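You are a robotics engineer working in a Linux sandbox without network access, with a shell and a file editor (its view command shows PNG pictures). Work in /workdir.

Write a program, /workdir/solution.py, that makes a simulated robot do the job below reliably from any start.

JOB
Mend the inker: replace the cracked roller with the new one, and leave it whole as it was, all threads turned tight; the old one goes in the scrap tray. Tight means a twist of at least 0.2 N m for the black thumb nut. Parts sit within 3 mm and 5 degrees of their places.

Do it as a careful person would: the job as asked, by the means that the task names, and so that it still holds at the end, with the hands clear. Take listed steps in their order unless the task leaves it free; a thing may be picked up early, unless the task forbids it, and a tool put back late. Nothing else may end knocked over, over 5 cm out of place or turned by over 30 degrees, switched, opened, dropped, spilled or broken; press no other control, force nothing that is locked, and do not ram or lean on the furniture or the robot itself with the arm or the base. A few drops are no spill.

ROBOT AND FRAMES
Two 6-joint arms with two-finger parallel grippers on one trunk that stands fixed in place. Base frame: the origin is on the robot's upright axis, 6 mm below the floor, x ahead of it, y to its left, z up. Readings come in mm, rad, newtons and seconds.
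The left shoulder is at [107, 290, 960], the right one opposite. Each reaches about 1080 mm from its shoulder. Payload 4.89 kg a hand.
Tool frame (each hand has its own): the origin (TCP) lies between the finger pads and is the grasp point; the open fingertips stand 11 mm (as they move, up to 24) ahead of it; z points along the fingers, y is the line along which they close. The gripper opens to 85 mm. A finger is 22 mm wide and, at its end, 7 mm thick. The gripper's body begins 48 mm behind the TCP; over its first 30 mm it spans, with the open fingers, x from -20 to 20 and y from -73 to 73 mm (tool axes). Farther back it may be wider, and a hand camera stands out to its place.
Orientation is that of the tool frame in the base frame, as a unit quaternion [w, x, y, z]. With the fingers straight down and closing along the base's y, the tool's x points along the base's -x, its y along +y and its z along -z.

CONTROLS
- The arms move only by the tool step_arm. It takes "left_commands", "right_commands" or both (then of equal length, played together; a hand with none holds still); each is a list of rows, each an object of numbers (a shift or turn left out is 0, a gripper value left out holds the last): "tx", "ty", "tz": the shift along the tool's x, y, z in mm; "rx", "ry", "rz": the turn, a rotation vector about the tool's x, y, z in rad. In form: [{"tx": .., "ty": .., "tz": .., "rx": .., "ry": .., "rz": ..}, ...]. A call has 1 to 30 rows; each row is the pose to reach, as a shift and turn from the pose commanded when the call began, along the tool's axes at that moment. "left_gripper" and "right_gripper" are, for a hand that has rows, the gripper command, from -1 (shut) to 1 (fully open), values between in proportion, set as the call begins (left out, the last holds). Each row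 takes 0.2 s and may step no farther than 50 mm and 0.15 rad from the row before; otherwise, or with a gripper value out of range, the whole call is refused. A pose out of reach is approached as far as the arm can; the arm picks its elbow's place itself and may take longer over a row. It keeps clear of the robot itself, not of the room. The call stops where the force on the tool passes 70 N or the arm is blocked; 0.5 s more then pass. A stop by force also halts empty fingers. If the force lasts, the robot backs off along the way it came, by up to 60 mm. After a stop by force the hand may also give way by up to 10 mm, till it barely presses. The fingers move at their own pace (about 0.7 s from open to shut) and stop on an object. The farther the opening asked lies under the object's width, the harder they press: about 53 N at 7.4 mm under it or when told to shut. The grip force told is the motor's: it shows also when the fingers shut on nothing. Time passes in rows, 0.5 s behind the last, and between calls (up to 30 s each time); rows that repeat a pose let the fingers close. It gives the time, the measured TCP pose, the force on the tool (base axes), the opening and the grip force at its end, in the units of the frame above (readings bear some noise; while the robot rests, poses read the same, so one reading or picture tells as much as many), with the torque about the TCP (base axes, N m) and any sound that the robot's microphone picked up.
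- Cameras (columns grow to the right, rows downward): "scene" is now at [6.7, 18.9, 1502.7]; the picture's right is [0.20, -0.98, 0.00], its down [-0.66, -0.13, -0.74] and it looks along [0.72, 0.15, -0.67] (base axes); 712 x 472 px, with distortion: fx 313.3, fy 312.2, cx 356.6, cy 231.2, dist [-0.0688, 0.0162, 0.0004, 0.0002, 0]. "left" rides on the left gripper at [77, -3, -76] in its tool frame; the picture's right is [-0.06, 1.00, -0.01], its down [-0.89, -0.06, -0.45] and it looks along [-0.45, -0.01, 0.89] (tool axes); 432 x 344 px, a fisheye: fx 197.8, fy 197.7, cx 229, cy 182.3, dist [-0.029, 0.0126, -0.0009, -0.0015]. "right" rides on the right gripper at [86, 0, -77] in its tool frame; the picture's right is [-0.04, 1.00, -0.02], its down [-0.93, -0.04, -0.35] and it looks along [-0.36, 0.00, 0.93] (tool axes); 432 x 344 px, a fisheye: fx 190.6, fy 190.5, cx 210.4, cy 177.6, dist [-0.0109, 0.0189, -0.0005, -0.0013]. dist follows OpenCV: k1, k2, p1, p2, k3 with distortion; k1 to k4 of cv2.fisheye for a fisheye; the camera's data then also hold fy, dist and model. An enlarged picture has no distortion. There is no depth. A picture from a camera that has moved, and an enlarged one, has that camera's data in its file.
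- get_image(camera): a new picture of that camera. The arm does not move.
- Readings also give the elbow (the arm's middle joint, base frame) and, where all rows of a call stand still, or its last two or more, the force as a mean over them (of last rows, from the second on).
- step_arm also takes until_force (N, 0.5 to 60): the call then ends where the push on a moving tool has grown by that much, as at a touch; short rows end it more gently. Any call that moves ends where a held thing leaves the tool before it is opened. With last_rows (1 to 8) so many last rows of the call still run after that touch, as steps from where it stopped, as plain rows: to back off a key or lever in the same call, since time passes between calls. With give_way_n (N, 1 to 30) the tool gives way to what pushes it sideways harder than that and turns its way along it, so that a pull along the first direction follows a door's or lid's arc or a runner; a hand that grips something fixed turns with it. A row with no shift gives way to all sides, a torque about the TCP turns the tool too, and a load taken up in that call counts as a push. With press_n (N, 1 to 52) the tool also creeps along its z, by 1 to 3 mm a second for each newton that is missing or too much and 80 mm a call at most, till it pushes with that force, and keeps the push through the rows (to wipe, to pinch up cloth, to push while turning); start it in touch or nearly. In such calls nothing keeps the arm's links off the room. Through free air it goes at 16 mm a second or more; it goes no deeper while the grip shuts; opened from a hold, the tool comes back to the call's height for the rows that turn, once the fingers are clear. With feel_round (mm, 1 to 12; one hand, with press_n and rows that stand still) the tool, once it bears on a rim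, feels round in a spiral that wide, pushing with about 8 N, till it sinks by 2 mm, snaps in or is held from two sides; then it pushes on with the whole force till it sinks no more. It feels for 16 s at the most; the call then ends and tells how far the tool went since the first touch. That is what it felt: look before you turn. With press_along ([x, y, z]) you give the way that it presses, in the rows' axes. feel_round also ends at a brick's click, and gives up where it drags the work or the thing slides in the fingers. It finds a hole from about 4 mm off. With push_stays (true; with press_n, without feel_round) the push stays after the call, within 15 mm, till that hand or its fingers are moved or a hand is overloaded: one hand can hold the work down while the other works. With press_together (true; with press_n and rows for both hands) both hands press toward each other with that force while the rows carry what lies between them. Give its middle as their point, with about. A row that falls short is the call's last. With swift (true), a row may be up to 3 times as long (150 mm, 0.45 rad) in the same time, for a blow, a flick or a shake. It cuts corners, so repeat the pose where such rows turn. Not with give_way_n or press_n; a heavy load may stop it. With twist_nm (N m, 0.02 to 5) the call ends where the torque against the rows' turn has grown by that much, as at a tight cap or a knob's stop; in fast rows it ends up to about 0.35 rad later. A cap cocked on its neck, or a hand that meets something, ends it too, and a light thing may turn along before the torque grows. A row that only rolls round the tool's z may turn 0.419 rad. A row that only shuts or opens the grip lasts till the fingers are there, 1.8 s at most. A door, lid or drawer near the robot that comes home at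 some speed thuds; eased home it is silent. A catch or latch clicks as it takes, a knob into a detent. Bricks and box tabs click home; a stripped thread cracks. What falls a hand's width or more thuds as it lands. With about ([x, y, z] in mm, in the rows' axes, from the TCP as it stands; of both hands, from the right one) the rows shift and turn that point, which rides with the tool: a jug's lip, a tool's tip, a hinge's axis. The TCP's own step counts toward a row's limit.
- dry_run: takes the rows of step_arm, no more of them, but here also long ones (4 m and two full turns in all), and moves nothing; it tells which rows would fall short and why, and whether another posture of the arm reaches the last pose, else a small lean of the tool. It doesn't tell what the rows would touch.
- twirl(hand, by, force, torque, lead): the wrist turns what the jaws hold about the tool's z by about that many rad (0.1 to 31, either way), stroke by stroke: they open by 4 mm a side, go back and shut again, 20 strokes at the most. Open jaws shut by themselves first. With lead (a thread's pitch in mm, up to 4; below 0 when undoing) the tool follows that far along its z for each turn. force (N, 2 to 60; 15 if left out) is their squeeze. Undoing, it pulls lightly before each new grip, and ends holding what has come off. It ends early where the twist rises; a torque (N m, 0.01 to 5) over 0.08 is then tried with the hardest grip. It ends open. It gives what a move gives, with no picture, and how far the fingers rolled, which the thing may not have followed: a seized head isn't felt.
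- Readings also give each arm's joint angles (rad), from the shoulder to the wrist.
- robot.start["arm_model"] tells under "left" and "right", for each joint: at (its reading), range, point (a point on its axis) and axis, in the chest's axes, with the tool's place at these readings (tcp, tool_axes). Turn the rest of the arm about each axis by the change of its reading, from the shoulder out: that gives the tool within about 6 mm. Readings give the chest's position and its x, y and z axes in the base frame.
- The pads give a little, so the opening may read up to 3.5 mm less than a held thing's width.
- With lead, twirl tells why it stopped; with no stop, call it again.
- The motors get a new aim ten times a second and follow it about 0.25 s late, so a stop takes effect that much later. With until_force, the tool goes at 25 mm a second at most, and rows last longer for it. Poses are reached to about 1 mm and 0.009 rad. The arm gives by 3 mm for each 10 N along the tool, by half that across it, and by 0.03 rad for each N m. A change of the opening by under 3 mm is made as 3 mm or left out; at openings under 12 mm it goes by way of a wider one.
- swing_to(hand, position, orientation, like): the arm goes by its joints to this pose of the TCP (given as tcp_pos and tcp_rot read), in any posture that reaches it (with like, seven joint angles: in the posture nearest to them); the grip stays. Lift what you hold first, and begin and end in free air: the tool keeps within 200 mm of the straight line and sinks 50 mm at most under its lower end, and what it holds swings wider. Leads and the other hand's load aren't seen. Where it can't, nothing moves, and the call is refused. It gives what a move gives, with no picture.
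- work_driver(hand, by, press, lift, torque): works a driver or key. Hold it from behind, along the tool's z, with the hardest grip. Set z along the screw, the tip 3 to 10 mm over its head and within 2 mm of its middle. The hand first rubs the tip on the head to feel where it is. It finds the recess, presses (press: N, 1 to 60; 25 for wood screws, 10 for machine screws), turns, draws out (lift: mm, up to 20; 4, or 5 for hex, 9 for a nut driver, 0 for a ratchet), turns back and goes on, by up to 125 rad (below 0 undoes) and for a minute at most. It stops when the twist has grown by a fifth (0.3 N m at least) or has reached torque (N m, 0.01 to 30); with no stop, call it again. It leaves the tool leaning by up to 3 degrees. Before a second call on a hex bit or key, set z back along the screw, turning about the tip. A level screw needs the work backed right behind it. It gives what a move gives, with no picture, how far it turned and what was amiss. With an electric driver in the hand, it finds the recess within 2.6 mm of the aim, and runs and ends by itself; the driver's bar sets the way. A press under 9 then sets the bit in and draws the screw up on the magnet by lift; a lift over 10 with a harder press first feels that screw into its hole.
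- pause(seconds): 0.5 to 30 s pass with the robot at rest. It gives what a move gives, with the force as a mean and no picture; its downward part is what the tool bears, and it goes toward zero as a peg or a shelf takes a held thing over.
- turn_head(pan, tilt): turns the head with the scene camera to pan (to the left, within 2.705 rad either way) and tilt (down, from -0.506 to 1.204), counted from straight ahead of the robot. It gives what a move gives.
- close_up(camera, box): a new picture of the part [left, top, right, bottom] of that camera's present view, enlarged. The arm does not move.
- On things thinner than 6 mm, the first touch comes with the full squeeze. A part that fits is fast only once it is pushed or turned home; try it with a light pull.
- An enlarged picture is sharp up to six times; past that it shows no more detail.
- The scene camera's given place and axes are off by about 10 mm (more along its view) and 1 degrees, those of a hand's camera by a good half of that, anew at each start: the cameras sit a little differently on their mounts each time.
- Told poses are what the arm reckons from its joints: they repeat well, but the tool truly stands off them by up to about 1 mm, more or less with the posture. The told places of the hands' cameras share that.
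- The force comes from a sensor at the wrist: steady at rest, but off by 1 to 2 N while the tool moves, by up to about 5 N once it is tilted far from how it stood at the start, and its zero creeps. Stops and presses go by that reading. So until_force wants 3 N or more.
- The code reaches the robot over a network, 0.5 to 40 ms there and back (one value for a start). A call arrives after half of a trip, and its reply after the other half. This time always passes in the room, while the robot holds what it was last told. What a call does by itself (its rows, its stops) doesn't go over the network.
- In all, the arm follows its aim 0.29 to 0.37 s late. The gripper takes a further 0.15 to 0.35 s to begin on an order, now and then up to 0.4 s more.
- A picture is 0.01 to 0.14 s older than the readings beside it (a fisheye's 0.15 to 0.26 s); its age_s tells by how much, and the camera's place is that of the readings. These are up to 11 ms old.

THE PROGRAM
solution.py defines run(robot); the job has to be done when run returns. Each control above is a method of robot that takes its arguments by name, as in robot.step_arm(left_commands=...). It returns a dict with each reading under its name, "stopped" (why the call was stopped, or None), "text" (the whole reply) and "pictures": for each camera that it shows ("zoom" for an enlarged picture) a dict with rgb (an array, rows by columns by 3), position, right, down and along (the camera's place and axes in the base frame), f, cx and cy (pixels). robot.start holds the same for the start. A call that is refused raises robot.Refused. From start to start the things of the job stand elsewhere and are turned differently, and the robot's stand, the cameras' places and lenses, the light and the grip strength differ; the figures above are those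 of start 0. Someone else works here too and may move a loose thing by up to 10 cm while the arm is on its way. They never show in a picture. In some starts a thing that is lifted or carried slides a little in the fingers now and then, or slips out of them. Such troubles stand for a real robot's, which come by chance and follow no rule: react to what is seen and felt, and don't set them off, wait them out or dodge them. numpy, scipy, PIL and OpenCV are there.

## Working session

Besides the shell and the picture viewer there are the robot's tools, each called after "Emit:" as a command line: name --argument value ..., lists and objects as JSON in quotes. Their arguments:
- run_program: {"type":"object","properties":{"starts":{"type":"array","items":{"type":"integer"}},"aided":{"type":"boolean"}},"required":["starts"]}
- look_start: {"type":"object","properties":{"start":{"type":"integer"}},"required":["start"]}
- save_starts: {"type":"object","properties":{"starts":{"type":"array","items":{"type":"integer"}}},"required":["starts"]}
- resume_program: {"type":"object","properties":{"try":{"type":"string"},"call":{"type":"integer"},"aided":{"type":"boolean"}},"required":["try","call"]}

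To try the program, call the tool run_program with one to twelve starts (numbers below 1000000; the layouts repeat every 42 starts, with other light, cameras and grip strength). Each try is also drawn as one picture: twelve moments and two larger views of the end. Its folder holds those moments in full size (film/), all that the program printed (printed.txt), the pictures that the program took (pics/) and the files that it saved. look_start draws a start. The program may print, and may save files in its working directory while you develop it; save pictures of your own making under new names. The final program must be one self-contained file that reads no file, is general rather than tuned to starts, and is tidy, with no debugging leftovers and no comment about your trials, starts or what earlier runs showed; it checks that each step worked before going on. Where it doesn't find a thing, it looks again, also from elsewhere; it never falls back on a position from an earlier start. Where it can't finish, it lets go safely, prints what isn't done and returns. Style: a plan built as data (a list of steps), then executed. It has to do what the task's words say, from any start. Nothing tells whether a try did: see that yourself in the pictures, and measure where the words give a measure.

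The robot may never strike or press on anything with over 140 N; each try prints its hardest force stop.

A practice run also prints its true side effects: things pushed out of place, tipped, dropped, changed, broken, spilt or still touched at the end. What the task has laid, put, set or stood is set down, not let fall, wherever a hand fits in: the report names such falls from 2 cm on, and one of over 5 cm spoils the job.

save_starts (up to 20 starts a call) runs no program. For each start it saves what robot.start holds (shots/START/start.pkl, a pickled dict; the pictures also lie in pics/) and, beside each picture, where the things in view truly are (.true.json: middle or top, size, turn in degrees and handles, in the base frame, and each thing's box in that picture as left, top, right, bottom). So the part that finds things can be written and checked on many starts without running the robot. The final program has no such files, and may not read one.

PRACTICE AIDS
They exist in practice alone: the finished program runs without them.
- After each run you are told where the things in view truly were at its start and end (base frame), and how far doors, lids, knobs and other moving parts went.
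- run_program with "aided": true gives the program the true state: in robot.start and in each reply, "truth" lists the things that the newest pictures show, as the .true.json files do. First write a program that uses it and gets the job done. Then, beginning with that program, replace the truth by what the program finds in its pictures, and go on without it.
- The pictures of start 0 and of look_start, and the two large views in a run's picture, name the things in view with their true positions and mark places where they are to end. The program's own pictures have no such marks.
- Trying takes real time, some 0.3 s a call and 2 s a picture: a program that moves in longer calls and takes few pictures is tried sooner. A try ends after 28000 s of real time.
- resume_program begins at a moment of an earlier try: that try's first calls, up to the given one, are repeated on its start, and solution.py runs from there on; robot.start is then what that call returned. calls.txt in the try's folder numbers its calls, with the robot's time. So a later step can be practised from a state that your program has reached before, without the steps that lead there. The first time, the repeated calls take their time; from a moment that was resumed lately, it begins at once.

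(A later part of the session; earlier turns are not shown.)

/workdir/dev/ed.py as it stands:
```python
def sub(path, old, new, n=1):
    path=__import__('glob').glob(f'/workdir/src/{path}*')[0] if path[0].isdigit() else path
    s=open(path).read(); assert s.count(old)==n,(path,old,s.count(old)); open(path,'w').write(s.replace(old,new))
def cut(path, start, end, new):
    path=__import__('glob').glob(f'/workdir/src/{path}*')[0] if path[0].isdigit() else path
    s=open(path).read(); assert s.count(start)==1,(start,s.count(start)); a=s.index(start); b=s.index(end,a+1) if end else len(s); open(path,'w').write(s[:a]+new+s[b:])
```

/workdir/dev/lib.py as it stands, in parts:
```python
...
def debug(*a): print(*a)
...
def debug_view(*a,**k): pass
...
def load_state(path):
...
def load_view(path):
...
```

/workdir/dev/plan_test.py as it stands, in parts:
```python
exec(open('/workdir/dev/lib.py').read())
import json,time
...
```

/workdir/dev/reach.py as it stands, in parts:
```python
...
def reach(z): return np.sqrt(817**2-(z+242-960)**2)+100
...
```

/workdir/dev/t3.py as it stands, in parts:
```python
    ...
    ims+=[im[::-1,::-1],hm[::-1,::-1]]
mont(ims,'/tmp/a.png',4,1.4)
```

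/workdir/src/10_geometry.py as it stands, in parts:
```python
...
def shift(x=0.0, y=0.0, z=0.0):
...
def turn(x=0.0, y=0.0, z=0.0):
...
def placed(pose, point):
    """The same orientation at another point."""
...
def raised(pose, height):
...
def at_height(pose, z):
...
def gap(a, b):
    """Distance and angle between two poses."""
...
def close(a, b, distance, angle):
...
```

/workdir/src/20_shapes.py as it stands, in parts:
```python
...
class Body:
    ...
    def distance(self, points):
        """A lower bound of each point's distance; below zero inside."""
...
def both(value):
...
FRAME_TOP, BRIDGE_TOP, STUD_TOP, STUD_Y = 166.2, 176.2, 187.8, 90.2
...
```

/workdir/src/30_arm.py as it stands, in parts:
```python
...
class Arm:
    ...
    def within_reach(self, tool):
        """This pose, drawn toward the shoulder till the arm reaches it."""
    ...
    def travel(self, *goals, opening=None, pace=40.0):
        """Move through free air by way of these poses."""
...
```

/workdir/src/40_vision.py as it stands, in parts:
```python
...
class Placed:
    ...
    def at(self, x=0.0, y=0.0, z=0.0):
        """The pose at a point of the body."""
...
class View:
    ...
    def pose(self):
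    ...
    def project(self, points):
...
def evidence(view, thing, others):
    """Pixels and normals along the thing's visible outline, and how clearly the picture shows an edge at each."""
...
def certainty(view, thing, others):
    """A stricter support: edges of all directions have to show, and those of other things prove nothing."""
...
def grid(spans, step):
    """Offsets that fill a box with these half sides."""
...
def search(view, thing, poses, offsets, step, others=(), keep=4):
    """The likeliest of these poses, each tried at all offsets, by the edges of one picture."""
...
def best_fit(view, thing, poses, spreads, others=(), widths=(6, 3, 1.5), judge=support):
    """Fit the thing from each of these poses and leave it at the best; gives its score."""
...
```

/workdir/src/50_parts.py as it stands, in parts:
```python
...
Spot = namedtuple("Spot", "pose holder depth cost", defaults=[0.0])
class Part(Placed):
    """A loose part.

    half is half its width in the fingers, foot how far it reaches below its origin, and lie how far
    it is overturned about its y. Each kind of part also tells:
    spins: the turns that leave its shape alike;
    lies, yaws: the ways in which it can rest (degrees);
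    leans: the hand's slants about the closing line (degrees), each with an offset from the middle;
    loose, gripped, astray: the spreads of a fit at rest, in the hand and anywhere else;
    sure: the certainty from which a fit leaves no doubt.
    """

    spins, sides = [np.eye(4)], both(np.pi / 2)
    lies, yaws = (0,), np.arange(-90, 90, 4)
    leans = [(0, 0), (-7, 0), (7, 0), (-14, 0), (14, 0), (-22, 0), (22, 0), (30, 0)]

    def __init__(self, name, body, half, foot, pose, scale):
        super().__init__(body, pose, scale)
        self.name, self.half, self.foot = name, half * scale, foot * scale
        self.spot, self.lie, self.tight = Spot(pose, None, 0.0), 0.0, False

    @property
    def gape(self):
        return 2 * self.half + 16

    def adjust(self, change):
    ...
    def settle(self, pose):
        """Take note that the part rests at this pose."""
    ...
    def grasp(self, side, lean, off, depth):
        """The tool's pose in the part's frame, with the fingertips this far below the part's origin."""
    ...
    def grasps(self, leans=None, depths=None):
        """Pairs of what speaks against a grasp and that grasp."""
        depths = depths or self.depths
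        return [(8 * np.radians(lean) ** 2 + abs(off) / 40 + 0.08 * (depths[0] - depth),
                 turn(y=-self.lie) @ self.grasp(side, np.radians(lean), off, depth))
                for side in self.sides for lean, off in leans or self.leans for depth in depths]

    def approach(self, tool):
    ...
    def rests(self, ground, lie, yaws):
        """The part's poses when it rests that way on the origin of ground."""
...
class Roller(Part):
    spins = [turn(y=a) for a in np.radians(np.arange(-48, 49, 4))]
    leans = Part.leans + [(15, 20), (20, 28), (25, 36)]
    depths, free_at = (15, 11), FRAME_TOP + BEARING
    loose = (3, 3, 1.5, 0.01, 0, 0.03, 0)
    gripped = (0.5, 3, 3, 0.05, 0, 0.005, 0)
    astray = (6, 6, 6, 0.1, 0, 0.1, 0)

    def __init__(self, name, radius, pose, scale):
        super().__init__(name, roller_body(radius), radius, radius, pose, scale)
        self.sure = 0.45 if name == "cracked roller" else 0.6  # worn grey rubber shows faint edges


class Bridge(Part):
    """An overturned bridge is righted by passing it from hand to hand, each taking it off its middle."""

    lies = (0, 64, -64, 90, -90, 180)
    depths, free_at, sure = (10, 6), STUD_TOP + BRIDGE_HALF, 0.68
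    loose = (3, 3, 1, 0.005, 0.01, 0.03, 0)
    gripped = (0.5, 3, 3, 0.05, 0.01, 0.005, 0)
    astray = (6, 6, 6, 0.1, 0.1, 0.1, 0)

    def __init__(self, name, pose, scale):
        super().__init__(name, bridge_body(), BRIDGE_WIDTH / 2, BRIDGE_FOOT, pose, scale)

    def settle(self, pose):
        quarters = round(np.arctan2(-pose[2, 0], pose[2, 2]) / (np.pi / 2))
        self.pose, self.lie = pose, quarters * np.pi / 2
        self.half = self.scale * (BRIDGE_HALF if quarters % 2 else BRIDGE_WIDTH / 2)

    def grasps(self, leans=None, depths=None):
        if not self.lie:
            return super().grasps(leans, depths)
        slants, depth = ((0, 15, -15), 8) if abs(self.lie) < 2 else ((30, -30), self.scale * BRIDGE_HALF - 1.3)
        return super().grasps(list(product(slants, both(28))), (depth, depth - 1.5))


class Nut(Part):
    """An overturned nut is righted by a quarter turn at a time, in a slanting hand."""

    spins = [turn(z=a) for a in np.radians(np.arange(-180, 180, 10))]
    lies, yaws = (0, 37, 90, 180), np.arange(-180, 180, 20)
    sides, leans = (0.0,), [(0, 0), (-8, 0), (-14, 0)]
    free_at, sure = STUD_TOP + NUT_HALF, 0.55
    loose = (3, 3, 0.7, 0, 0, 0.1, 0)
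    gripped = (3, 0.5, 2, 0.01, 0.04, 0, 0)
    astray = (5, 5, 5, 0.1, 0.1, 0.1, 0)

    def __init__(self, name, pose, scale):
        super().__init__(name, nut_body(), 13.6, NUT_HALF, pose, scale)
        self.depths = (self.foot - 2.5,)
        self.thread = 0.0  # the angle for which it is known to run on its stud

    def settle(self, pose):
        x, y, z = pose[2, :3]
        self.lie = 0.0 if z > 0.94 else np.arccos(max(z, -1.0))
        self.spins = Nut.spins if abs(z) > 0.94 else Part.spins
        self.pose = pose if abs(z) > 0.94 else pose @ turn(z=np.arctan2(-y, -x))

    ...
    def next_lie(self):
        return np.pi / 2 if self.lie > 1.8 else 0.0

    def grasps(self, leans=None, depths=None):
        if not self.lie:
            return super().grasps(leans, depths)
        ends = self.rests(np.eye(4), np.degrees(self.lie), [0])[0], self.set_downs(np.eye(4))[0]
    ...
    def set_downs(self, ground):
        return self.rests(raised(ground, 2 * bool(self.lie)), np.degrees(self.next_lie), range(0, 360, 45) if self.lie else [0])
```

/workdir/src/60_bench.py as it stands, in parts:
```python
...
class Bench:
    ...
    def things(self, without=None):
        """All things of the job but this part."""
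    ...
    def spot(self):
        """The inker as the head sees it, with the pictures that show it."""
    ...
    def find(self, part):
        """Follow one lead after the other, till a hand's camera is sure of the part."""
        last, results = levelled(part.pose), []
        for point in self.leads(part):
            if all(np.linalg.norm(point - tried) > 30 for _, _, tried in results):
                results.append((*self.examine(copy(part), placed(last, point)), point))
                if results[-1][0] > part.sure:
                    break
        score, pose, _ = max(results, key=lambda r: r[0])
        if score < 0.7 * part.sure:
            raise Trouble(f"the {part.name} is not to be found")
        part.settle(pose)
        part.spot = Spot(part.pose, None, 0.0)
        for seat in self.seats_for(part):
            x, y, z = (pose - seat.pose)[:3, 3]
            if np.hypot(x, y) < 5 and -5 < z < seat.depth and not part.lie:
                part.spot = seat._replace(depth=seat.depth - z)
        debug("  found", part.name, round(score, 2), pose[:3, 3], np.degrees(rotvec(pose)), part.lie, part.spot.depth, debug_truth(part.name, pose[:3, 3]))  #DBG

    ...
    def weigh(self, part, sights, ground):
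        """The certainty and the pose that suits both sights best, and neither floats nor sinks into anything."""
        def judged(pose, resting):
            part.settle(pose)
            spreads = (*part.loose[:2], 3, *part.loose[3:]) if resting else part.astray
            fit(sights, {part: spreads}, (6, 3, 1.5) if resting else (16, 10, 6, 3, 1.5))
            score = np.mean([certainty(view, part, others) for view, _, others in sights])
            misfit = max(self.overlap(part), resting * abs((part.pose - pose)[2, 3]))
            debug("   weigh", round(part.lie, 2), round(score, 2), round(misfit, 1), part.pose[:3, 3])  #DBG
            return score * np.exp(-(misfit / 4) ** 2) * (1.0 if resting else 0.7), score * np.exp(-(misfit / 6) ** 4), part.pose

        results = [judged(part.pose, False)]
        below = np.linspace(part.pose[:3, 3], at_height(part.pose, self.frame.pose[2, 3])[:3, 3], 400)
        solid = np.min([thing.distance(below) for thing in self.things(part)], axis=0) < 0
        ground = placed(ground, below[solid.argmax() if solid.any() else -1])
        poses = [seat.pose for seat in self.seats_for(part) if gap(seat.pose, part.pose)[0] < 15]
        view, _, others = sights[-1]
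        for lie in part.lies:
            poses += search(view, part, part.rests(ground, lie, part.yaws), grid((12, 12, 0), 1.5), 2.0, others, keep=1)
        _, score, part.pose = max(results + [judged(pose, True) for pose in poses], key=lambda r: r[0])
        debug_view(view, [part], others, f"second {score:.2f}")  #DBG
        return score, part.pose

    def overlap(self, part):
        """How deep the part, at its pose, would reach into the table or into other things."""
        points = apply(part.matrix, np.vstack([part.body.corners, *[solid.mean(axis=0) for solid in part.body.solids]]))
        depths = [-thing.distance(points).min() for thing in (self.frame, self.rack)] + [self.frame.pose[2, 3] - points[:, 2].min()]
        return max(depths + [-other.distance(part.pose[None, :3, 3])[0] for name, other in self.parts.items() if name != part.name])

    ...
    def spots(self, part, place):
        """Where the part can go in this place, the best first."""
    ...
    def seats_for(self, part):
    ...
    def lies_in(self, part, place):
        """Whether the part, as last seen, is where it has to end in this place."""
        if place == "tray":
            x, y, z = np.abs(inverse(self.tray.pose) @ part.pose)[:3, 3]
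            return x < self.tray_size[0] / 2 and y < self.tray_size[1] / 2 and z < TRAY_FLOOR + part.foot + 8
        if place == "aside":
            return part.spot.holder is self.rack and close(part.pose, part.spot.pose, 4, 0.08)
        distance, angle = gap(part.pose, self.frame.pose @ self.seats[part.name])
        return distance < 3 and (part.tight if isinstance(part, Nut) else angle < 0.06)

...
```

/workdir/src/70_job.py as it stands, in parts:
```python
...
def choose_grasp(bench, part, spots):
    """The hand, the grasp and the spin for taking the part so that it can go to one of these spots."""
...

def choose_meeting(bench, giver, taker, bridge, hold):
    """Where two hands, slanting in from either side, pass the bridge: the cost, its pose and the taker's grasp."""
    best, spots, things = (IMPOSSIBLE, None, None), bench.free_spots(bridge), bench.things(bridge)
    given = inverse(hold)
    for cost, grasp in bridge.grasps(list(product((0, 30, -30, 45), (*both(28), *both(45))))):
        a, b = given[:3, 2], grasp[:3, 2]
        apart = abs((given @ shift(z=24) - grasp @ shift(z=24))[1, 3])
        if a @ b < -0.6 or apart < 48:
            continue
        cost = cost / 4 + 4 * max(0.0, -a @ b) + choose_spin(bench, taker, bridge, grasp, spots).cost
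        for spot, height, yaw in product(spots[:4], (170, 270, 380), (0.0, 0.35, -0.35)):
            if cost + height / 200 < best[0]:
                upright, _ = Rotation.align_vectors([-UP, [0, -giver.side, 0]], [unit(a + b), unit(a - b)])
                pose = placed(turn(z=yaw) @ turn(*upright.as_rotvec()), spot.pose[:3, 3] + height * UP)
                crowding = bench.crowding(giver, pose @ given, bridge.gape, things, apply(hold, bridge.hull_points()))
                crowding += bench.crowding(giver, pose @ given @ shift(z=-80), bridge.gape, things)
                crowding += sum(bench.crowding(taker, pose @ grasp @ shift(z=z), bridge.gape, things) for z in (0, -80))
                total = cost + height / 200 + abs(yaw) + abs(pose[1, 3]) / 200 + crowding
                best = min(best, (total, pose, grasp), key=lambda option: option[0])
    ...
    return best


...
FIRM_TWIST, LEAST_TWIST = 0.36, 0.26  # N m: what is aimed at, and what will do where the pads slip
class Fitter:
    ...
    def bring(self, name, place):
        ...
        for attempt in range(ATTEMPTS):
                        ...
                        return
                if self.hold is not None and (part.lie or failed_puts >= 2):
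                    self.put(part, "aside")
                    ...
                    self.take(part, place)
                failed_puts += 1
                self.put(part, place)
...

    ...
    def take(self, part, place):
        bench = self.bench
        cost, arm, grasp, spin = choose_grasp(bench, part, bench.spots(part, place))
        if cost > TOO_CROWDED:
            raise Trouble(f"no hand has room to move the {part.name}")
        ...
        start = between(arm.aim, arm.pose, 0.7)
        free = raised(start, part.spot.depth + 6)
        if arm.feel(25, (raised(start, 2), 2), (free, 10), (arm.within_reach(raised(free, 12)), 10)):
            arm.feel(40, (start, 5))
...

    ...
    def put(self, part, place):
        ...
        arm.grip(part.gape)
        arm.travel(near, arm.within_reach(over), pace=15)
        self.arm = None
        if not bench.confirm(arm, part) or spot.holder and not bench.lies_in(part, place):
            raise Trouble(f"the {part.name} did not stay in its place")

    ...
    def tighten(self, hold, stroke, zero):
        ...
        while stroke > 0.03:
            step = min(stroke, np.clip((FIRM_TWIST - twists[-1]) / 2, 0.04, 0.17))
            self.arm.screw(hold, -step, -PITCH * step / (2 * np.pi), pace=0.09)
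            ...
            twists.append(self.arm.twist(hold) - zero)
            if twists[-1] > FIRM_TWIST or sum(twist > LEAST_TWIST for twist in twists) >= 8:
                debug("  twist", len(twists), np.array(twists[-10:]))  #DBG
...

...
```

```bash
cd /workdir && for r in runs/01[3-9]_* runs/01[0-2]_*; do [ -f $r/log.txt ] && awk -v r=$r '/^STEP/{s=$2" "$3" "$4" "$5} /left the tool/&&/^ /{print r, "|", s, "|", substr($0,1,100)} /^  found/{print "      ", substr($0,1,170)}' $r/log.txt; done | sed 's/  */ /g'
```

```text
runs/013_start34 | 0 left nut aside | #85 162.9 r 30 {} [686.9 -37.3 851.5] err [0. 0. 0.] 0.0 F [0.6 0.9 0.5] M [-0.14 0.07 -0.03] w
 found cracked roller 0.57 [ 662.72 -398.16 758.58] [-0.27 0.05 -1.38] 0.0
 found cracked roller 0.77 [ 662.73 -392.2 760.61] [ 0.08 0.04 -1.34] 0.0
 found cracked roller 0.69 [ 663.22 -392.85 761.97] [ 0.28 0.04 -1.45] 0.0
runs/016_start4 | 2 bridge aside calls | #162 326.2 l 7 {'until_force': 25} [833.6 14.9 966.9] err [-0.03 -0.41 -5.87] 0.001 F [-0.2 0.
 found bridge 0.69 [834.49 13.8 916.12] [-0.04 -1.89 -1.68] 22.19676824726406
 found cracked roller 0.63 [ 693.44 -276.84 777.3 ] [ 1.98 -0.04 -3.28] 0.0
 found cracked roller 0.73 [ 816.78 -285.19 780.34] [-0.32 -0.07 -1.91] 0.0
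 found cracked roller 0.66 [ 696.19 -276.91 780.69] [-3.62 0.06 -2.34] 0.0
runs/016_start5 | 0 left nut aside | #85 160.2 l 30 {} [709.1 77. 898.9] err [ 0.51 -0.28 -0.11] 0.002 F [0.2 0. 0.5] M [0.02 0.03
 found left nut 0.86 [706.29 77.99 741.65] [ 1.29 0.82 46.06] 0.0
runs/016_start5 | 8 cream roller inker | #360 627.5 r 20 {} [ 692.4 -134.3 982.4] err [-118.29 -124.53 45.51] 0.006 F [-0.3 0.1 -0.5]
 found cream roller 0.78 [705.86 -46.3 748.15] [-0.1 -0.03 -4.52] 0.0
runs/016_start5 | 11 right nut inker | #466 855.6 r 14 {} [667.8 -36. 978.1] err [-121.09 61.94 1.94] 0.175 F [-0.6 0.1 -1.4] M 
 found right nut 0.82 [669.05 -35.96 740.91] [ 1.75 1.68 -93.81] 0.0
runs/016_start6 | 4 copper roller aside | #190 381.5 r 10 {'until_force': 25} [784.4 -17.8 921.6] err [-0.28 0.27 -1.57] 0.003 F [0.1 0. 
 found copper roller 0.71 [785.51 -16.54 840.07] [ 0.38 -0.04 -1.74] 57.81291349017533
 found left nut 0.65 [681.98 58.48 751.42] [ -0. -0. -164.23] 0.0 0.0 truth [683.0, 58.0, 754.0] yaw 1.0 tilt 180
 found left nut 0.57 [722.85 110.92 750.69] [ -0. -0. -124.54] 0.0 0.0 truth [724.0, 111.0, 754.0] yaw 0.0 tilt 180
 found left nut 0.53 [682.26 58.48 753.9 ] [-163.01 76.34 0. ] 3.141592653589793 0.0 truth [683.0, 58.0, 754.0] yaw 69.0 tilt 180
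 found left nut 0.61 [686.66 60.05 758.78] [ 126.76 1.14 -126.76] 1.5707963267948966 0.0 truth [683.0, 59.0, 759.0] yaw 1.0 tilt 90
runs/019_start15 | 0 left nut aside | #86 165.4 l 5 {} [684.7 84.8 786.8] err [-0.27 -0.21 0.02] 0.005 F [-1.5 -0.1 0.8] M [ 0. -
 found left nut 0.63 [690.07 85.01 748.25] [ -0. -0. -145.58] 0.0 0.0 truth [690.0, 85.0, 748.0] yaw 144.0 tilt 0
runs/019_start15 | 4 copper roller aside | #201 411.8 r 10 {'until_force': 25} [798.1 29.4 909.9] err [ -0.64 -0.08 -21.14] 0.002 F [-0.7
 found copper roller 0.71 [800.41 30.2 848.97] [-0.12 0. -5.17] 0.0 55.98271535200084 truth [800.0, 30.0, 849.0] yaw -5.0 tilt 62
runs/019_start17 | 3 cream roller aside | #186 380.4 r 20 {} [ 601. -307.3 964. ] err [ 1.5 0.6 152.93] 0.007 F [ 0.5 -0.9 0.4] M 
 found cream roller 0.75 [ 600.41 -293.22 770.82] [ 9.65 0.03 -0.66] 0.0 0.0 truth [601.0, -294.0, 770.0] yaw 0.0 tilt 141
 found cream roller 0.73 [ 609.68 -315.05 779.55] [-0.79 0.04 -6.81] 0.0 7.572425768084004 truth [610.0, -314.0, 779.0] yaw -6.0 tilt 11
runs/019_start4 | 11 right nut inker | #366 731.2 r 13 {} [814. -74.1 990.3] err [-17.07 4.23 3.24] 0.04 F [ 0.2 -0.2 0. ] M [ 0.
 found right nut 0.68 [796.07 55.49 762.32] [ 0. 0. 177.91] 0.0 0.0 truth [797.0, 56.0, 763.0] yaw 89.0 tilt 0
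 found right nut 0.7 [796.39 55.37 762.15] [ 0. 0. -41.97] 0.0 0.0 truth [797.0, 56.0, 763.0] yaw 89.0 tilt 0
 found right nut 0.66 [795.95 55.71 762.7 ] [ 0. 0. 58.08] 0.0 0.0 truth [797.0, 56.0, 763.0] yaw 89.0 tilt 0
 found right nut 0.71 [796.34 55.56 762.25] [ 0. 0. -21.89] 0.0 0.0 truth [797.0, 56.0, 763.0] yaw 89.0 tilt 0
 found right nut 0.7 [796.12 55.57 762.46] [ 0. 0. 58.77] 0.0 0.0 truth [797.0, 56.0, 763.0] yaw 89.0 tilt 0
 found right nut 0.73 [796.19 55.59 762.24] [ 0. 0. -21.18] 0.0 0.0 truth [797.0, 56.0, 763.0] yaw 89.0 tilt 0
 found right nut 0.7 [796.08 55.48 762.21] [ -0. -0. -121.23] 0.0 0.0 truth [797.0, 56.0, 763.0] yaw 89.0 tilt 0
runs/019_start6 | 1 right nut aside | #144 301.1 r 30 {} [665.1 -59.8 856.9] err [ 0.99 -1.57 57.36] 0.006 F [ 0.3 -0.6 0.8] M [0.09 
 found right nut 0.71 [666.47 -58.39 737.81] [ 0. 0. 38.1] 0.0 0.0 truth [665.0, -58.0, 739.0] yaw 164.0 tilt 0
runs/019_start8 | 4 copper roller aside | #189 383.0 r 11 {'until_force': 25} [782.3 -69.3 907.8] err [ -1.99 1.86 -47.05] 0.005 F [0. 
 found copper roller 0.65 [786.44 -72.3 863.56] [ 0.02 -0. -6.15] 0.0 63.78754810588674 truth [786.0, -73.0, 864.0] yaw -6.0 tilt 28
```

```bash
cd /workdir && python3 - <<'E'
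exec(open('dev/lib.py').read())
ims=[]
for n in (1,4,7,8,9,11,14,15,16,17,21,23):
    v=load_view(f'runs/018_start7/v{n:03d}.pkl')
    c=v.project(v.d['parts']['left nut'][0][:3,3]); r=30*v.focal[0]/np.linalg.norm(v.pose[:3,3]-v.d['parts']['left nut'][0][:3,3])
    M=np.array([[150/r,0,150-c[0]*150/r],[0,150/r,150-c[1]*150/r]])
    im=cv2.warpAffine(np.ascontiguousarray(v.rgb[...,::-1]),M,(300,300),flags=cv2.INTER_CUBIC)
    im=(255*(im/255.)**0.55).astype(np.uint8); cv2.putText(im,str(n),(4,22),0,0.7,(0,0,255),2); ims.append(im)
cv2.imwrite('/tmp/a.png',np.vstack([np.hstack(ims[i:i+4]) for i in (0,4,8)]))
E
```

```text
(no output)
```

View /tmp/a.png

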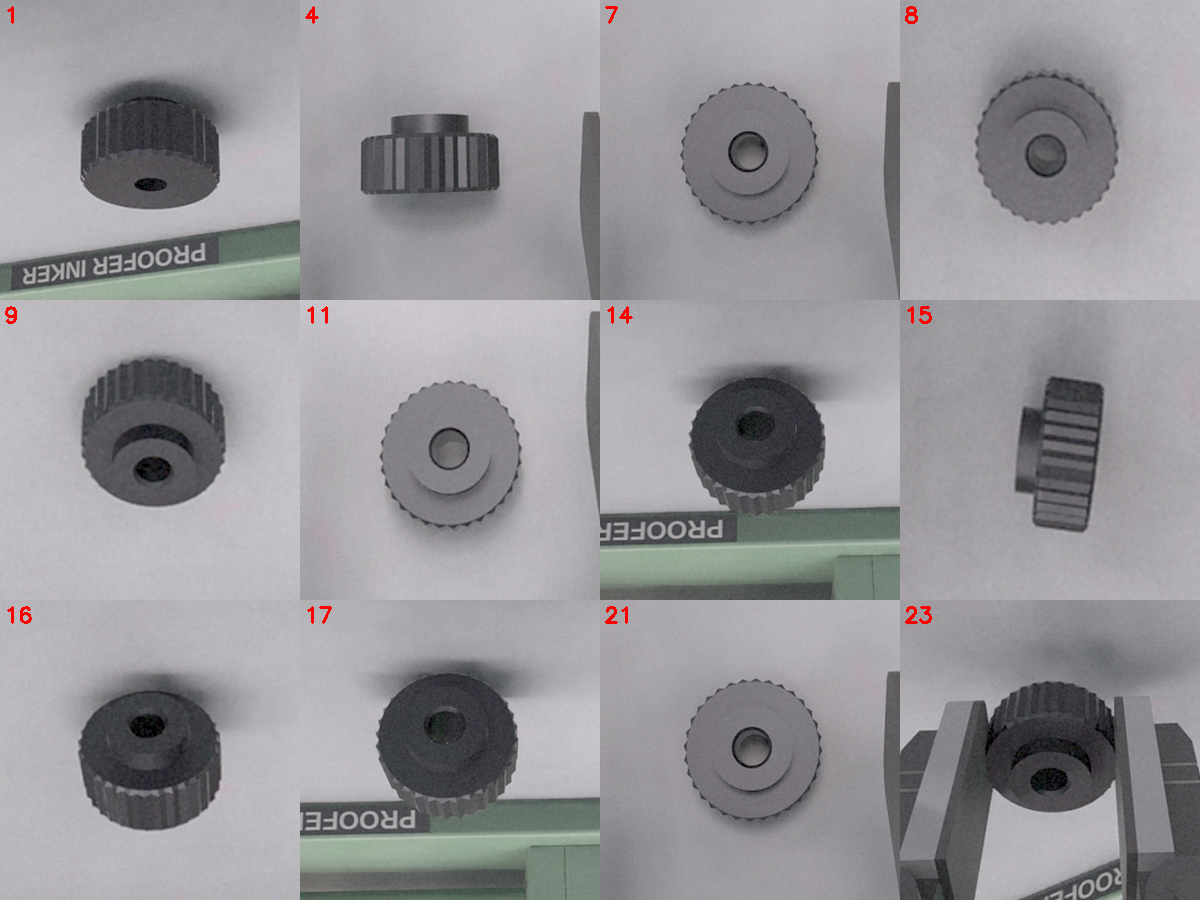

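```bash
cd /workdir && cp -r src src_bak19 && python3 - <<'E'
import sys; sys.path.insert(0,'dev')
from ed import *
sub('60','close(part.pose, part.spot.pose, 4, 0.08)','close(part.pose, part.spot.pose, 9, 0.12)')
sub('70','np.clip((FIRM_TWIST - twists[-1]) / 2, 0.04, 0.17)','np.clip((FIRM_TWIST - max(twists)) / 2, 0.04, 0.17)')
sub('70','for twist in twists) >= 8','for twist in twists) >= 4')
# cramped grasps
sub('50','''        self.spot, self.lie, self.tight = Spot(pose, None, 0.0), 0.0, False

    @property
    def gape(self):
        return 2 * self.half + 16
''','''        self.spot, self.lie = Spot(pose, None, 0.0), 0.0
        self.tight = self.stray = self.cramped = False

    @property
    def gape(self):
        return 2 * self.half + (9 if self.cramped else 16)
''')
sub('50','''    it is overturned about its y. Each kind of part also tells:
''','''    it is overturned about its y. A stray part lies where no hand has put it; a cramped one can only be
    reached by a makeshift grasp, which will do to set it aside. Each kind of part also tells:
''')
sub('50','''    leans: the hand's slants about the closing line (degrees), each with an offset from the middle;
''','''    leans, makeshifts: the hand's slants about the closing line (degrees), each with an offset from the middle;
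''')
sub('50','''(-22, 0), (22, 0), (30, 0)]
''','''(-22, 0), (22, 0), (30, 0)]
    makeshifts = list(product((0, *both(15), *both(30), *both(45)), (0, *both(25), *both(45))))
''')
sub('50','''        depths = depths or self.depths
        return [(8 * np.radians(lean) ** 2 + abs(off) / 40 + 0.08 * (depths[0] - depth),
                 turn(y=-self.lie) @ self.grasp(side, np.radians(lean), off, depth))
                for side in self.sides for lean, off in leans or self.leans for depth in depths]
''','''        leans = leans or (self.makeshifts if self.cramped else self.leans)
        depths = depths or (self.depths if self.cramped else self.depths[:-1])
        return [(8 * np.radians(lean) ** 2 + abs(off) / 40 + 0.08 * (depths[0] - depth),
                 turn(y=-self.lie) @ self.grasp(side, np.radians(lean), off, depth))
                for side in self.sides for lean, off in leans for depth in depths]
''')
sub('50','depths, free_at = (15, 11), FRAME_TOP','depths, free_at = (15, 11, 5), FRAME_TOP')
sub('50','depths, free_at, sure = (10, 6), STUD','depths, free_at, sure = (10, 6, 1), STUD')
sub('50','''    sides, leans = (0.0,), [(0, 0), (-8, 0), (-14, 0)]
''','''    sides, leans = (0.0,), [(0, 0), (-8, 0), (-14, 0)]
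    makeshifts = [(lean, lean / 7 + off) for lean in (0, *both(12), *both(22), *both(32), *both(45), -58) for off in (0, *both(5))]
''')
sub('50','self.depths = (self.foot - 2.5,)','self.depths = (self.foot - 2.5, 1.0)')
sub('50','''        self.spins = Nut.spins if abs(z) > 0.94 else Part.spins
''','''        self.spins, self.sides = (Nut.spins, Nut.sides) if abs(z) > 0.94 else (Part.spins, (0.0, np.pi))
''')
sub('50','''        return np.pi / 2 if self.lie > 1.8 else 0.0

    def grasps(self, leans=None, depths=None):
        if not self.lie:
''','''        return self.lie if self.cramped else np.pi / 2 if self.lie > 1.8 else 0.0

    def approach(self, tool):
        near = tool @ shift(z=-20)
        return raised(near, 18 + self.half), near, tool

    def grasps(self, leans=None, depths=None):
        if self.cramped or not self.lie:
''')
sub('50','range(0, 360, 45) if self.lie else [0])','range(90, 271, 45) if self.lie else [0])')
sub('60','''        part.settle(pose)
        part.spot = Spot(part.pose, None, 0.0)
''','''        part.settle(pose)
        part.spot, part.stray = Spot(part.pose, None, 0.0), True
''')
cut('60','            score = np.mean([certainty(view, part, others) for view, _, others in sights])','    def overlap','''            score = np.mean([certainty(view, part, others) for view, _, others in sights])
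            proof = max(sum(np.sum(evidence(view, part, others)[2] - 0.2) for view, _, others in sights), 0.0)
            misfit = max(self.overlap(part), resting * abs((part.pose - pose)[2, 3]))
            debug("   weigh", round(part.lie, 2), round(score, 2), round(proof), round(misfit, 1), part.pose[:3, 3], part.pose[:3, 2])  #DBG
            return proof * np.exp(-(misfit / 5) ** 2) * (1.0 if resting else 0.8), score * np.exp(-(misfit / 6) ** 4), part.pose

        results = [judged(part.pose, False)]
        below = np.linspace(part.pose[:3, 3], at_height(part.pose, self.frame.pose[2, 3])[:3, 3], 400)
        solid = np.min([thing.distance(below) for thing in self.things(part)], axis=0) < 0
        ground = placed(ground, below[solid.argmax() if solid.any() else -1])
        poses = [seat.pose for seat in self.seats_for(part) if gap(seat.pose, part.pose)[0] < 15]
        for (view, _, others), lie in product(sights, part.lies):
            poses += search(view, part, part.rests(ground, lie, part.yaws), grid((12, 12, 0), 1.5), 2.0, others, keep=1)
        _, score, part.pose = max(results + [judged(pose, True) for pose in poses], key=lambda r: r[0])
        debug_view(view, [part], others, f"second {score:.2f}")  #DBG
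        return score, part.pose

''')
cut('70','                if self.hold is not None and (part.lie or failed_puts >= 2):','                failed_puts += 1','''                if self.hold is not None and (part.lie or part.cramped or failed_puts >= 2):
                    self.put(part, "aside")
                while self.hold is None:
                    failed_puts = 0
                    self.take(part, place)
                    if part.lie or part.cramped:
                        self.put(part, "aside")
''')
sub('70','''        cost, arm, grasp, spin = choose_grasp(bench, part, bench.spots(part, place))
''','''        cost, arm, grasp, spin = choose_way(bench, part, place)
''')
sub('70','''def choose_meeting(''','''def choose_way(bench, part, place):
    """The grasp for taking the part to its place, or first aside if it is overturned or hard to reach."""
    ways = []
    for part.cramped in (False, True) if part.stray else (False,):
        choice = choose_grasp(bench, part, bench.spots(part, "aside" if part.lie or part.cramped else place))
        ways.append((choice[0] + 4 * part.cramped, part.cramped, choice))
    _, part.cramped, choice = min(ways)
    return choice


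def choose_meeting(''')
sub('70','''        free = raised(start, part.spot.depth + 6)
''','''        free = raised(start, part.spot.depth + 6) if part.spot.holder else part.approach(start)[1]
''')
sub('70','''        arm.travel(near, arm.within_reach(over), pace=15)
        self.arm = None
''','''        arm.travel(near, arm.within_reach(over), pace=15)
        self.arm, part.stray, part.cramped = None, False, False
''')
E
cat > dev/t7.py <<'E'
exec(open('/workdir/dev/lib.py').read())
def test(run,state,name,a,c,truth):
    b=load_state(state); part=copy(b.parts[name]); vs=[load_view(f'runs/{run}/v{n:03d}.pkl') for n in (a,c)]
    for n,(p,s) in vs[0].d['parts'].items(): b.parts[n].pose=p
    part.lie=0
    ground=placed(b.frame.pose,[truth[0]+8,truth[1]-5,b.frame.pose[2,3]+4])
    sights=[(v,[part],v.fingers+b.things(part)) for v in vs]
    view,_,others=sights[0]
    poses=[pose for lie in part.lies for pose in search(view,part,part.rests(ground,lie,part.yaws),grid((60,60,0),3),3,others,keep=3)]
    s=best_fit(view,part,poses,part.astray,others,(8,4,2,1.2),certainty)
    s,p=b.weigh(part,sights,ground); print('=>',run,a,round(s,2),p[:3,3],p[:3,2],truth)
test('018_start7','runs/018_start7/s00.pkl','left nut',8,9,(683,58,'down'))
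test('018_start7','runs/018_start7/s00.pkl','left nut',15,16,(683,59,'+x'))
import re,subprocess
for run,name in (('019_start15','left nut'),('019_start4','right nut'),('019_start6','right nut')):
    L=open(f'runs/{run}/log.txt').read().split('\n'); i=[k for k,l in enumerate(L) if l.startswith('  found '+name)][0]
    ns=[int(l.split()[1]) for l in L[:i] if l.startswith('  view')][-2:]
    t=eval(re.search(r'truth (\[.*?\])',L[i]).group(1))
    test(run,f'runs/{run}/s00.pkl',name,*ns,t)
E
python3 dev/t7.py
```

```text
   weigh 0.0 0.67 103 4.0 [682.04  58.22 749.63] [0.01 0.03 1.  ]
   weigh 0.0 0.65 101 3.9 [682.11  58.29 749.52] [0. 0. 1.]
   weigh 0.65 0.27 19 0.7 [681.95  59.26 755.19] [ 0.31 -0.52  0.8 ]
   weigh 1.57 0.22 3 1.6 [680.3   63.22 760.08] [ 0.49 -0.87  0.  ]
   weigh 3.14 0.52 104 0.4 [682.39  58.55 753.76] [ 0.  0. -1.]
   weigh 0.0 0.65 100 3.9 [682.1   58.28 749.52] [0. 0. 1.]
   weigh 0.65 0.51 71 6.8 [683.6   57.37 749.04] [-0.59  0.12  0.8 ]
   weigh 1.57 0.33 33 1.3 [678.49  58.94 757.24] [-1.    0.02  0.  ]
   weigh 3.14 0.53 105 0.0 [682.65  58.46 753.42] [ 0. -0. -1.]
=> 018_start7 8 0.53 [682.65  58.46 753.42] [ 0. -0. -1.] (683, 58, 'down')
   weigh 1.54 0.59 105 0.0 [682.2   59.98 758.66] [1.   0.02 0.01]
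   weigh 0.0 0.34 44 1.8 [686.38  59.96 755.2 ] [0. 0. 1.]
   weigh 0.65 0.27 20 2.0 [687.1   61.31 753.87] [ 0.07 -0.6   0.8 ]
   weigh 1.57 0.59 105 0.2 [682.14  59.97 758.68] [1.   0.02 0.  ]
   weigh 3.14 0.23 23 0.9 [683.65  59.57 752.52] [-0.  0. -1.]
   weigh 0.0 0.34 42 1.4 [686.73  59.95 754.83] [0. 0. 1.]
   weigh 0.65 0.33 38 2.4 [684.2   60.41 758.23] [-0.6  0.   0.8]
   weigh 1.57 0.61 97 0.3 [686.66  60.06 758.78] [-1.   -0.02  0.  ]
   weigh 3.14 0.21 12 2.1 [691.04  58.61 755.49] [-0. -0. -1.]
=> 018_start7 15 0.59 [682.14  59.97 758.68] [1.   0.02 0.  ] (683, 59, '+x')
   weigh 0.0 0.65 106 0.0 [690.    84.94 748.29] [0.01 0.02 1.  ]
   weigh 0.0 0.65 109 0.4 [689.99  85.01 748.3 ] [0. 0. 1.]
   weigh 0.65 0.29 26 2.5 [690.35  82.89 747.78] [-0.04  0.6   0.8 ]
   weigh 1.57 0.18 4 2.6 [689.4   89.61 750.36] [-0.12  0.99  0.  ]
   weigh 3.14 0.4 72 4.6 [690.3   85.03 752.45] [ 0. -0. -1.]
   weigh 0.0 0.64 104 0.3 [690.09  84.98 748.21] [0. 0. 1.]
   weigh 0.65 0.38 45 2.9 [691.33  83.37 747.36] [-0.55  0.24  0.8 ]
   weigh 1.57 0.26 21 2.6 [686.38  85.89 755.53] [-0.99  0.11  0.  ]
   weigh 3.14 0.4 71 4.4 [690.47  85.1  752.27] [ 0.  0. -1.]
=> 019_start15 19 0.65 [689.99  85.01 748.3 ] [0. 0. 1.] [690.0, 85.0, 748.0]
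   weigh 0.0 0.7 126 0.0 [796.    55.43 762.35] [0.01 0.01 1.  ]
   weigh 0.0 0.69 125 1.7 [796.07  55.49 762.33] [0. 0. 1.]
   weigh 0.65 0.3 25 1.6 [795.22  53.82 761.68] [0.32 0.51 0.8 ]
   weigh 1.57 0.3 39 2.2 [805.88  55.19 768.28] [-1.    0.03  0.  ]
   weigh 3.14 0.26 19 3.4 [795.89  54.8  757.24] [-0.  0. -1.]
   weigh 0.0 0.7 125 1.7 [796.06  55.49 762.32] [0. 0. 1.]
   weigh 0.65 0.4 55 1.1 [797.17  54.71 762.15] [-0.56  0.23  0.8 ]
   weigh 1.57 0.23 19 0.9 [795.8   55.26 766.98] [-1.    0.07  0.  ]
   weigh 3.14 0.15 0 0.4 [802.44  56.22 760.26] [-0.  0. -1.]
=> 019_start4 55 0.68 [796.07  55.49 762.33] [0. 0. 1.] [797.0, 56.0, 763.0]
   weigh 0.0 0.72 139 0.2 [666.39 -58.38 737.87] [ 0.01 -0.    1.  ]
   weigh 0.0 0.71 134 0.2 [666.39 -58.41 737.87] [0. 0. 1.]
   weigh 0.65 0.33 33 3.1 [666.78 -60.04 737.42] [-0.08  0.6   0.8 ]
   weigh 1.57 0.29 42 3.4 [660.93 -58.23 746.56] [-1.    0.01  0.  ]
   weigh 3.14 0.43 92 4.3 [666.54 -58.38 742.35] [-0.  0. -1.]
   weigh 0.0 0.71 134 0.2 [666.46 -58.4  737.83] [0. 0. 1.]
   weigh 0.65 0.42 55 3.4 [668.02 -59.13 737.16] [-0.6  0.   0.8]
   weigh 1.57 0.27 34 3.2 [661.14 -58.18 746.36] [-1. -0.  0.]
   weigh 3.14 0.44 93 4.4 [666.44 -58.38 742.45] [ 0.  0. -1.]
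=> 019_start6 22 0.71 [666.39 -58.41 737.87] [0. 0. 1.] [665.0, -58.0, 739.0]
```

```bash
cd /workdir && cat > dev/t8.py <<'E'
exec(open('/workdir/dev/lib.py').read())
import time
def debug(*a): pass
cases=[('left nut',0,x,y,z,0) for x,y,z in [(-31,0,12),(-40,45,12),(-31,53,12),(-20,114,12),(31,0,12),(42,30,12),(-69,0,0),(69,0,0),(100,60,0),(0,140,0),(0,-140,0)]]
cases+=[('left nut',180,-36,0,12,0),('left nut',90,-42,0,12,90),('left nut',90,-42,0,12,0),('left nut',90,-80,0,0,0),('left nut',180,90,0,0,0)]
cases+=[(n,0,s*x,0,z,0) for n,r in (('cream roller',14.1),('new roller',22)) for s in (-1,1) for x,z in ((55+r*0.95,0),(75+r,0),(53,12))]
cases+=[('bridge',l,s*x,0,0,0) for l in (0,90,-90,180) for s in (-1,1) for x in (72,100)]
runs=sys.argv[1:]
B=[load_state(f'runs/{r}/s00.pkl') for r in runs]
print(' '*42,*[f'{b.frame.pose[0,3]:9.0f}' for b in B])
for name,lie,x,y,z,yaw in cases:
    out=[]; t=time.time()
    for b in B:
        part=b.parts[name]; keep=dict(part.__dict__)
        part.settle(part.rests(b.frame.at(x,y,z),lie,[yaw])[0]); part.spot=Spot(part.pose,None,0.0); part.stray=True
        c,arm,g,s=choose_way(b,part,'inker'); out.append(f"{c:7.1f}{'c' if part.cramped else ' '}{arm.name[0] if arm else '-'}")
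        part.__dict__.clear(); part.__dict__.update(keep)
    print(f'{name:13s}{lie:4d} at {x:6.0f}{y:5d}{z:3d} yaw{yaw:3d}',*out,f'{(time.time()-t)/len(B):.1f}s',flush=True)
E
timeout 560 python3 dev/t8.py 019_start4 019_start13 019_start3
```

```text
                                                 834       769       776
left nut        0 at    -31    0 12 yaw  0     2.6cr     2.9cr     3.3cr 2.0s
left nut        0 at    -40   45 12 yaw  0     4.9cr     4.9cr     5.2cr 2.6s
left nut        0 at    -31   53 12 yaw  0   794.3cr   623.3cr   301.9cr 4.2s
left nut        0 at    -20  114 12 yaw  0    15.0cl    10.4cl    11.4cl 2.6s
left nut        0 at     31    0 12 yaw  0   660.0 l    50.8cl    27.9cr 2.4s
left nut        0 at     42   30 12 yaw  0   369.0 l    47.8cl    41.1cr 2.3s
left nut        0 at    -69    0  0 yaw  0     3.8 l     3.6 l     4.3 r 1.3s
left nut        0 at     69    0  0 yaw  0  1147.9cl    45.2cl    33.8 r 1.9s
left nut        0 at    100   60  0 yaw  0    37.4cl    37.0 l    22.4 r 1.8s
left nut        0 at      0  140  0 yaw  0    16.3cl    14.8cl    17.8 l 2.4s
left nut        0 at      0 -140  0 yaw  0     1.2cr     4.1 l     4.6 r 1.2s
left nut      180 at    -36    0 12 yaw  0     6.0 r     6.1 r     6.4 r 2.8s
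left nut       90 at    -42    0 12 yaw 90  3655.9cr  3076.6cr  3208.2cl 0.9s
left nut       90 at    -42    0 12 yaw  0     2.2cr     2.2cr     2.3cr 0.6s
left nut       90 at    -80    0  0 yaw  0     0.6cr     0.6cr     0.9cr 0.5s
left nut      180 at     90    0  0 yaw  0    41.5cl    36.1cl    24.6cr 2.2s
cream roller    0 at    -68    0  0 yaw  0     1.5cr     1.6cl     3.2cr 3.0s
cream roller    0 at    -89    0  0 yaw  0     1.5 l     1.5 l     4.3 r 1.3s
cream roller    0 at    -53    0 12 yaw  0     2.1 l     1.9 l     2.5 r 1.6s
cream roller    0 at     68    0  0 yaw  0    80.3cr    48.5cl    41.8cr 5.1s
cream roller    0 at     89    0  0 yaw  0    52.9cr    43.7cl    33.8cr 4.8s
cream roller    0 at     53    0 12 yaw  0   128.0cr    61.7cl    57.0cr 5.7s
new roller      0 at    -76    0  0 yaw  0     0.7cr     0.7cl     1.2cr 3.2s
new roller      0 at    -97    0  0 yaw  0     0.2cr     0.2cl     0.6cr 2.7s
new roller      0 at    -53    0 12 yaw  0     1.7cr     2.0cl     2.5cr 4.7s
new roller      0 at     76    0  0 yaw  0    61.1cr    42.9cl    37.2cr 5.6s
new roller      0 at     97    0  0 yaw  0    44.5cl    39.9cl    32.6cr 5.6s
new roller      0 at     53    0 12 yaw  0   172.6cr    63.5cl    58.8cr 6.7s
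bridge          0 at    -72    0  0 yaw  0    40.3cr    77.5cl   120.3cr 0.9s
bridge          0 at   -100    0  0 yaw  0     0.7 l     0.3 l     0.5 r 0.3s
bridge          0 at     72    0  0 yaw  0    62.2cr    96.5cr   127.0cl 0.6s
bridge          0 at    100    0  0 yaw  0    45.6cr    44.5cr    33.2cr 0.5s
bridge         90 at    -72    0  0 yaw  0  3892.7cr  3611.7cl  4137.7cr 0.5s
bridge         90 at   -100    0  0 yaw  0     0.9 r     1.0 r     1.3 r 0.1s
bridge         90 at     72    0  0 yaw  0  3942.1cl  3655.6cl  4166.7cr 0.2s
bridge         90 at    100    0  0 yaw  0 10000.0 -   104.5 l    68.3 r 0.2s
bridge        -90 at    -72    0  0 yaw  0  3892.7cr  3611.7cl  4137.7cr 0.5s
bridge        -90 at   -100    0  0 yaw  0     0.9 r     1.0 r     1.3 r 0.1s
bridge        -90 at     72    0  0 yaw  0  3942.1cl  3655.6cl  4166.7cr 0.2s
bridge        -90 at    100    0  0 yaw  0 10000.0 -   104.5 l    68.3 r 0.2s
bridge        180 at    -72    0  0 yaw  0 10000.0 - 10000.0 -  8748.8cr 0.3s
bridge        180 at   -100    0  0 yaw  0     4.7 r     4.8 r     5.2 r 0.2s
bridge        180 at     72    0  0 yaw  0 10000.0 - 10000.0 -  8774.2cr 0.2s
bridge        180 at    100    0  0 yaw  0   138.9cr   119.4 l    87.7 r 0.1s
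```

```bash
cd /workdir && python3 - <<'E'
exec(open('dev/lib.py').read())
rows=[]
for r in (4,13,3):
    m=cv2.imread(f'runs/019_start{r}/map.png'); m=cv2.resize(m,None,fx=1.5,fy=1.5)
    rows.append(m)
top=np.vstack(rows)
ims=[]
for r,n in ((4,9),(4,15),(13,9)):
    v=load_view(f'runs/019_start{r}/v{n:03d}.pkl'); print(v.d['camera'],v.rgb.shape)
    ims.append(cv2.resize(np.ascontiguousarray(v.rgb[::-1,::-1,::-1]),(top.shape[1]//3,336)))
b=np.hstack(ims); b=cv2.resize(b,(top.shape[1],336))
cv2.imwrite('/tmp/a.png',np.vstack([top,b]))
E
```

```text
left (344, 432, 3)
right (344, 432, 3)
left (344, 432, 3)
```

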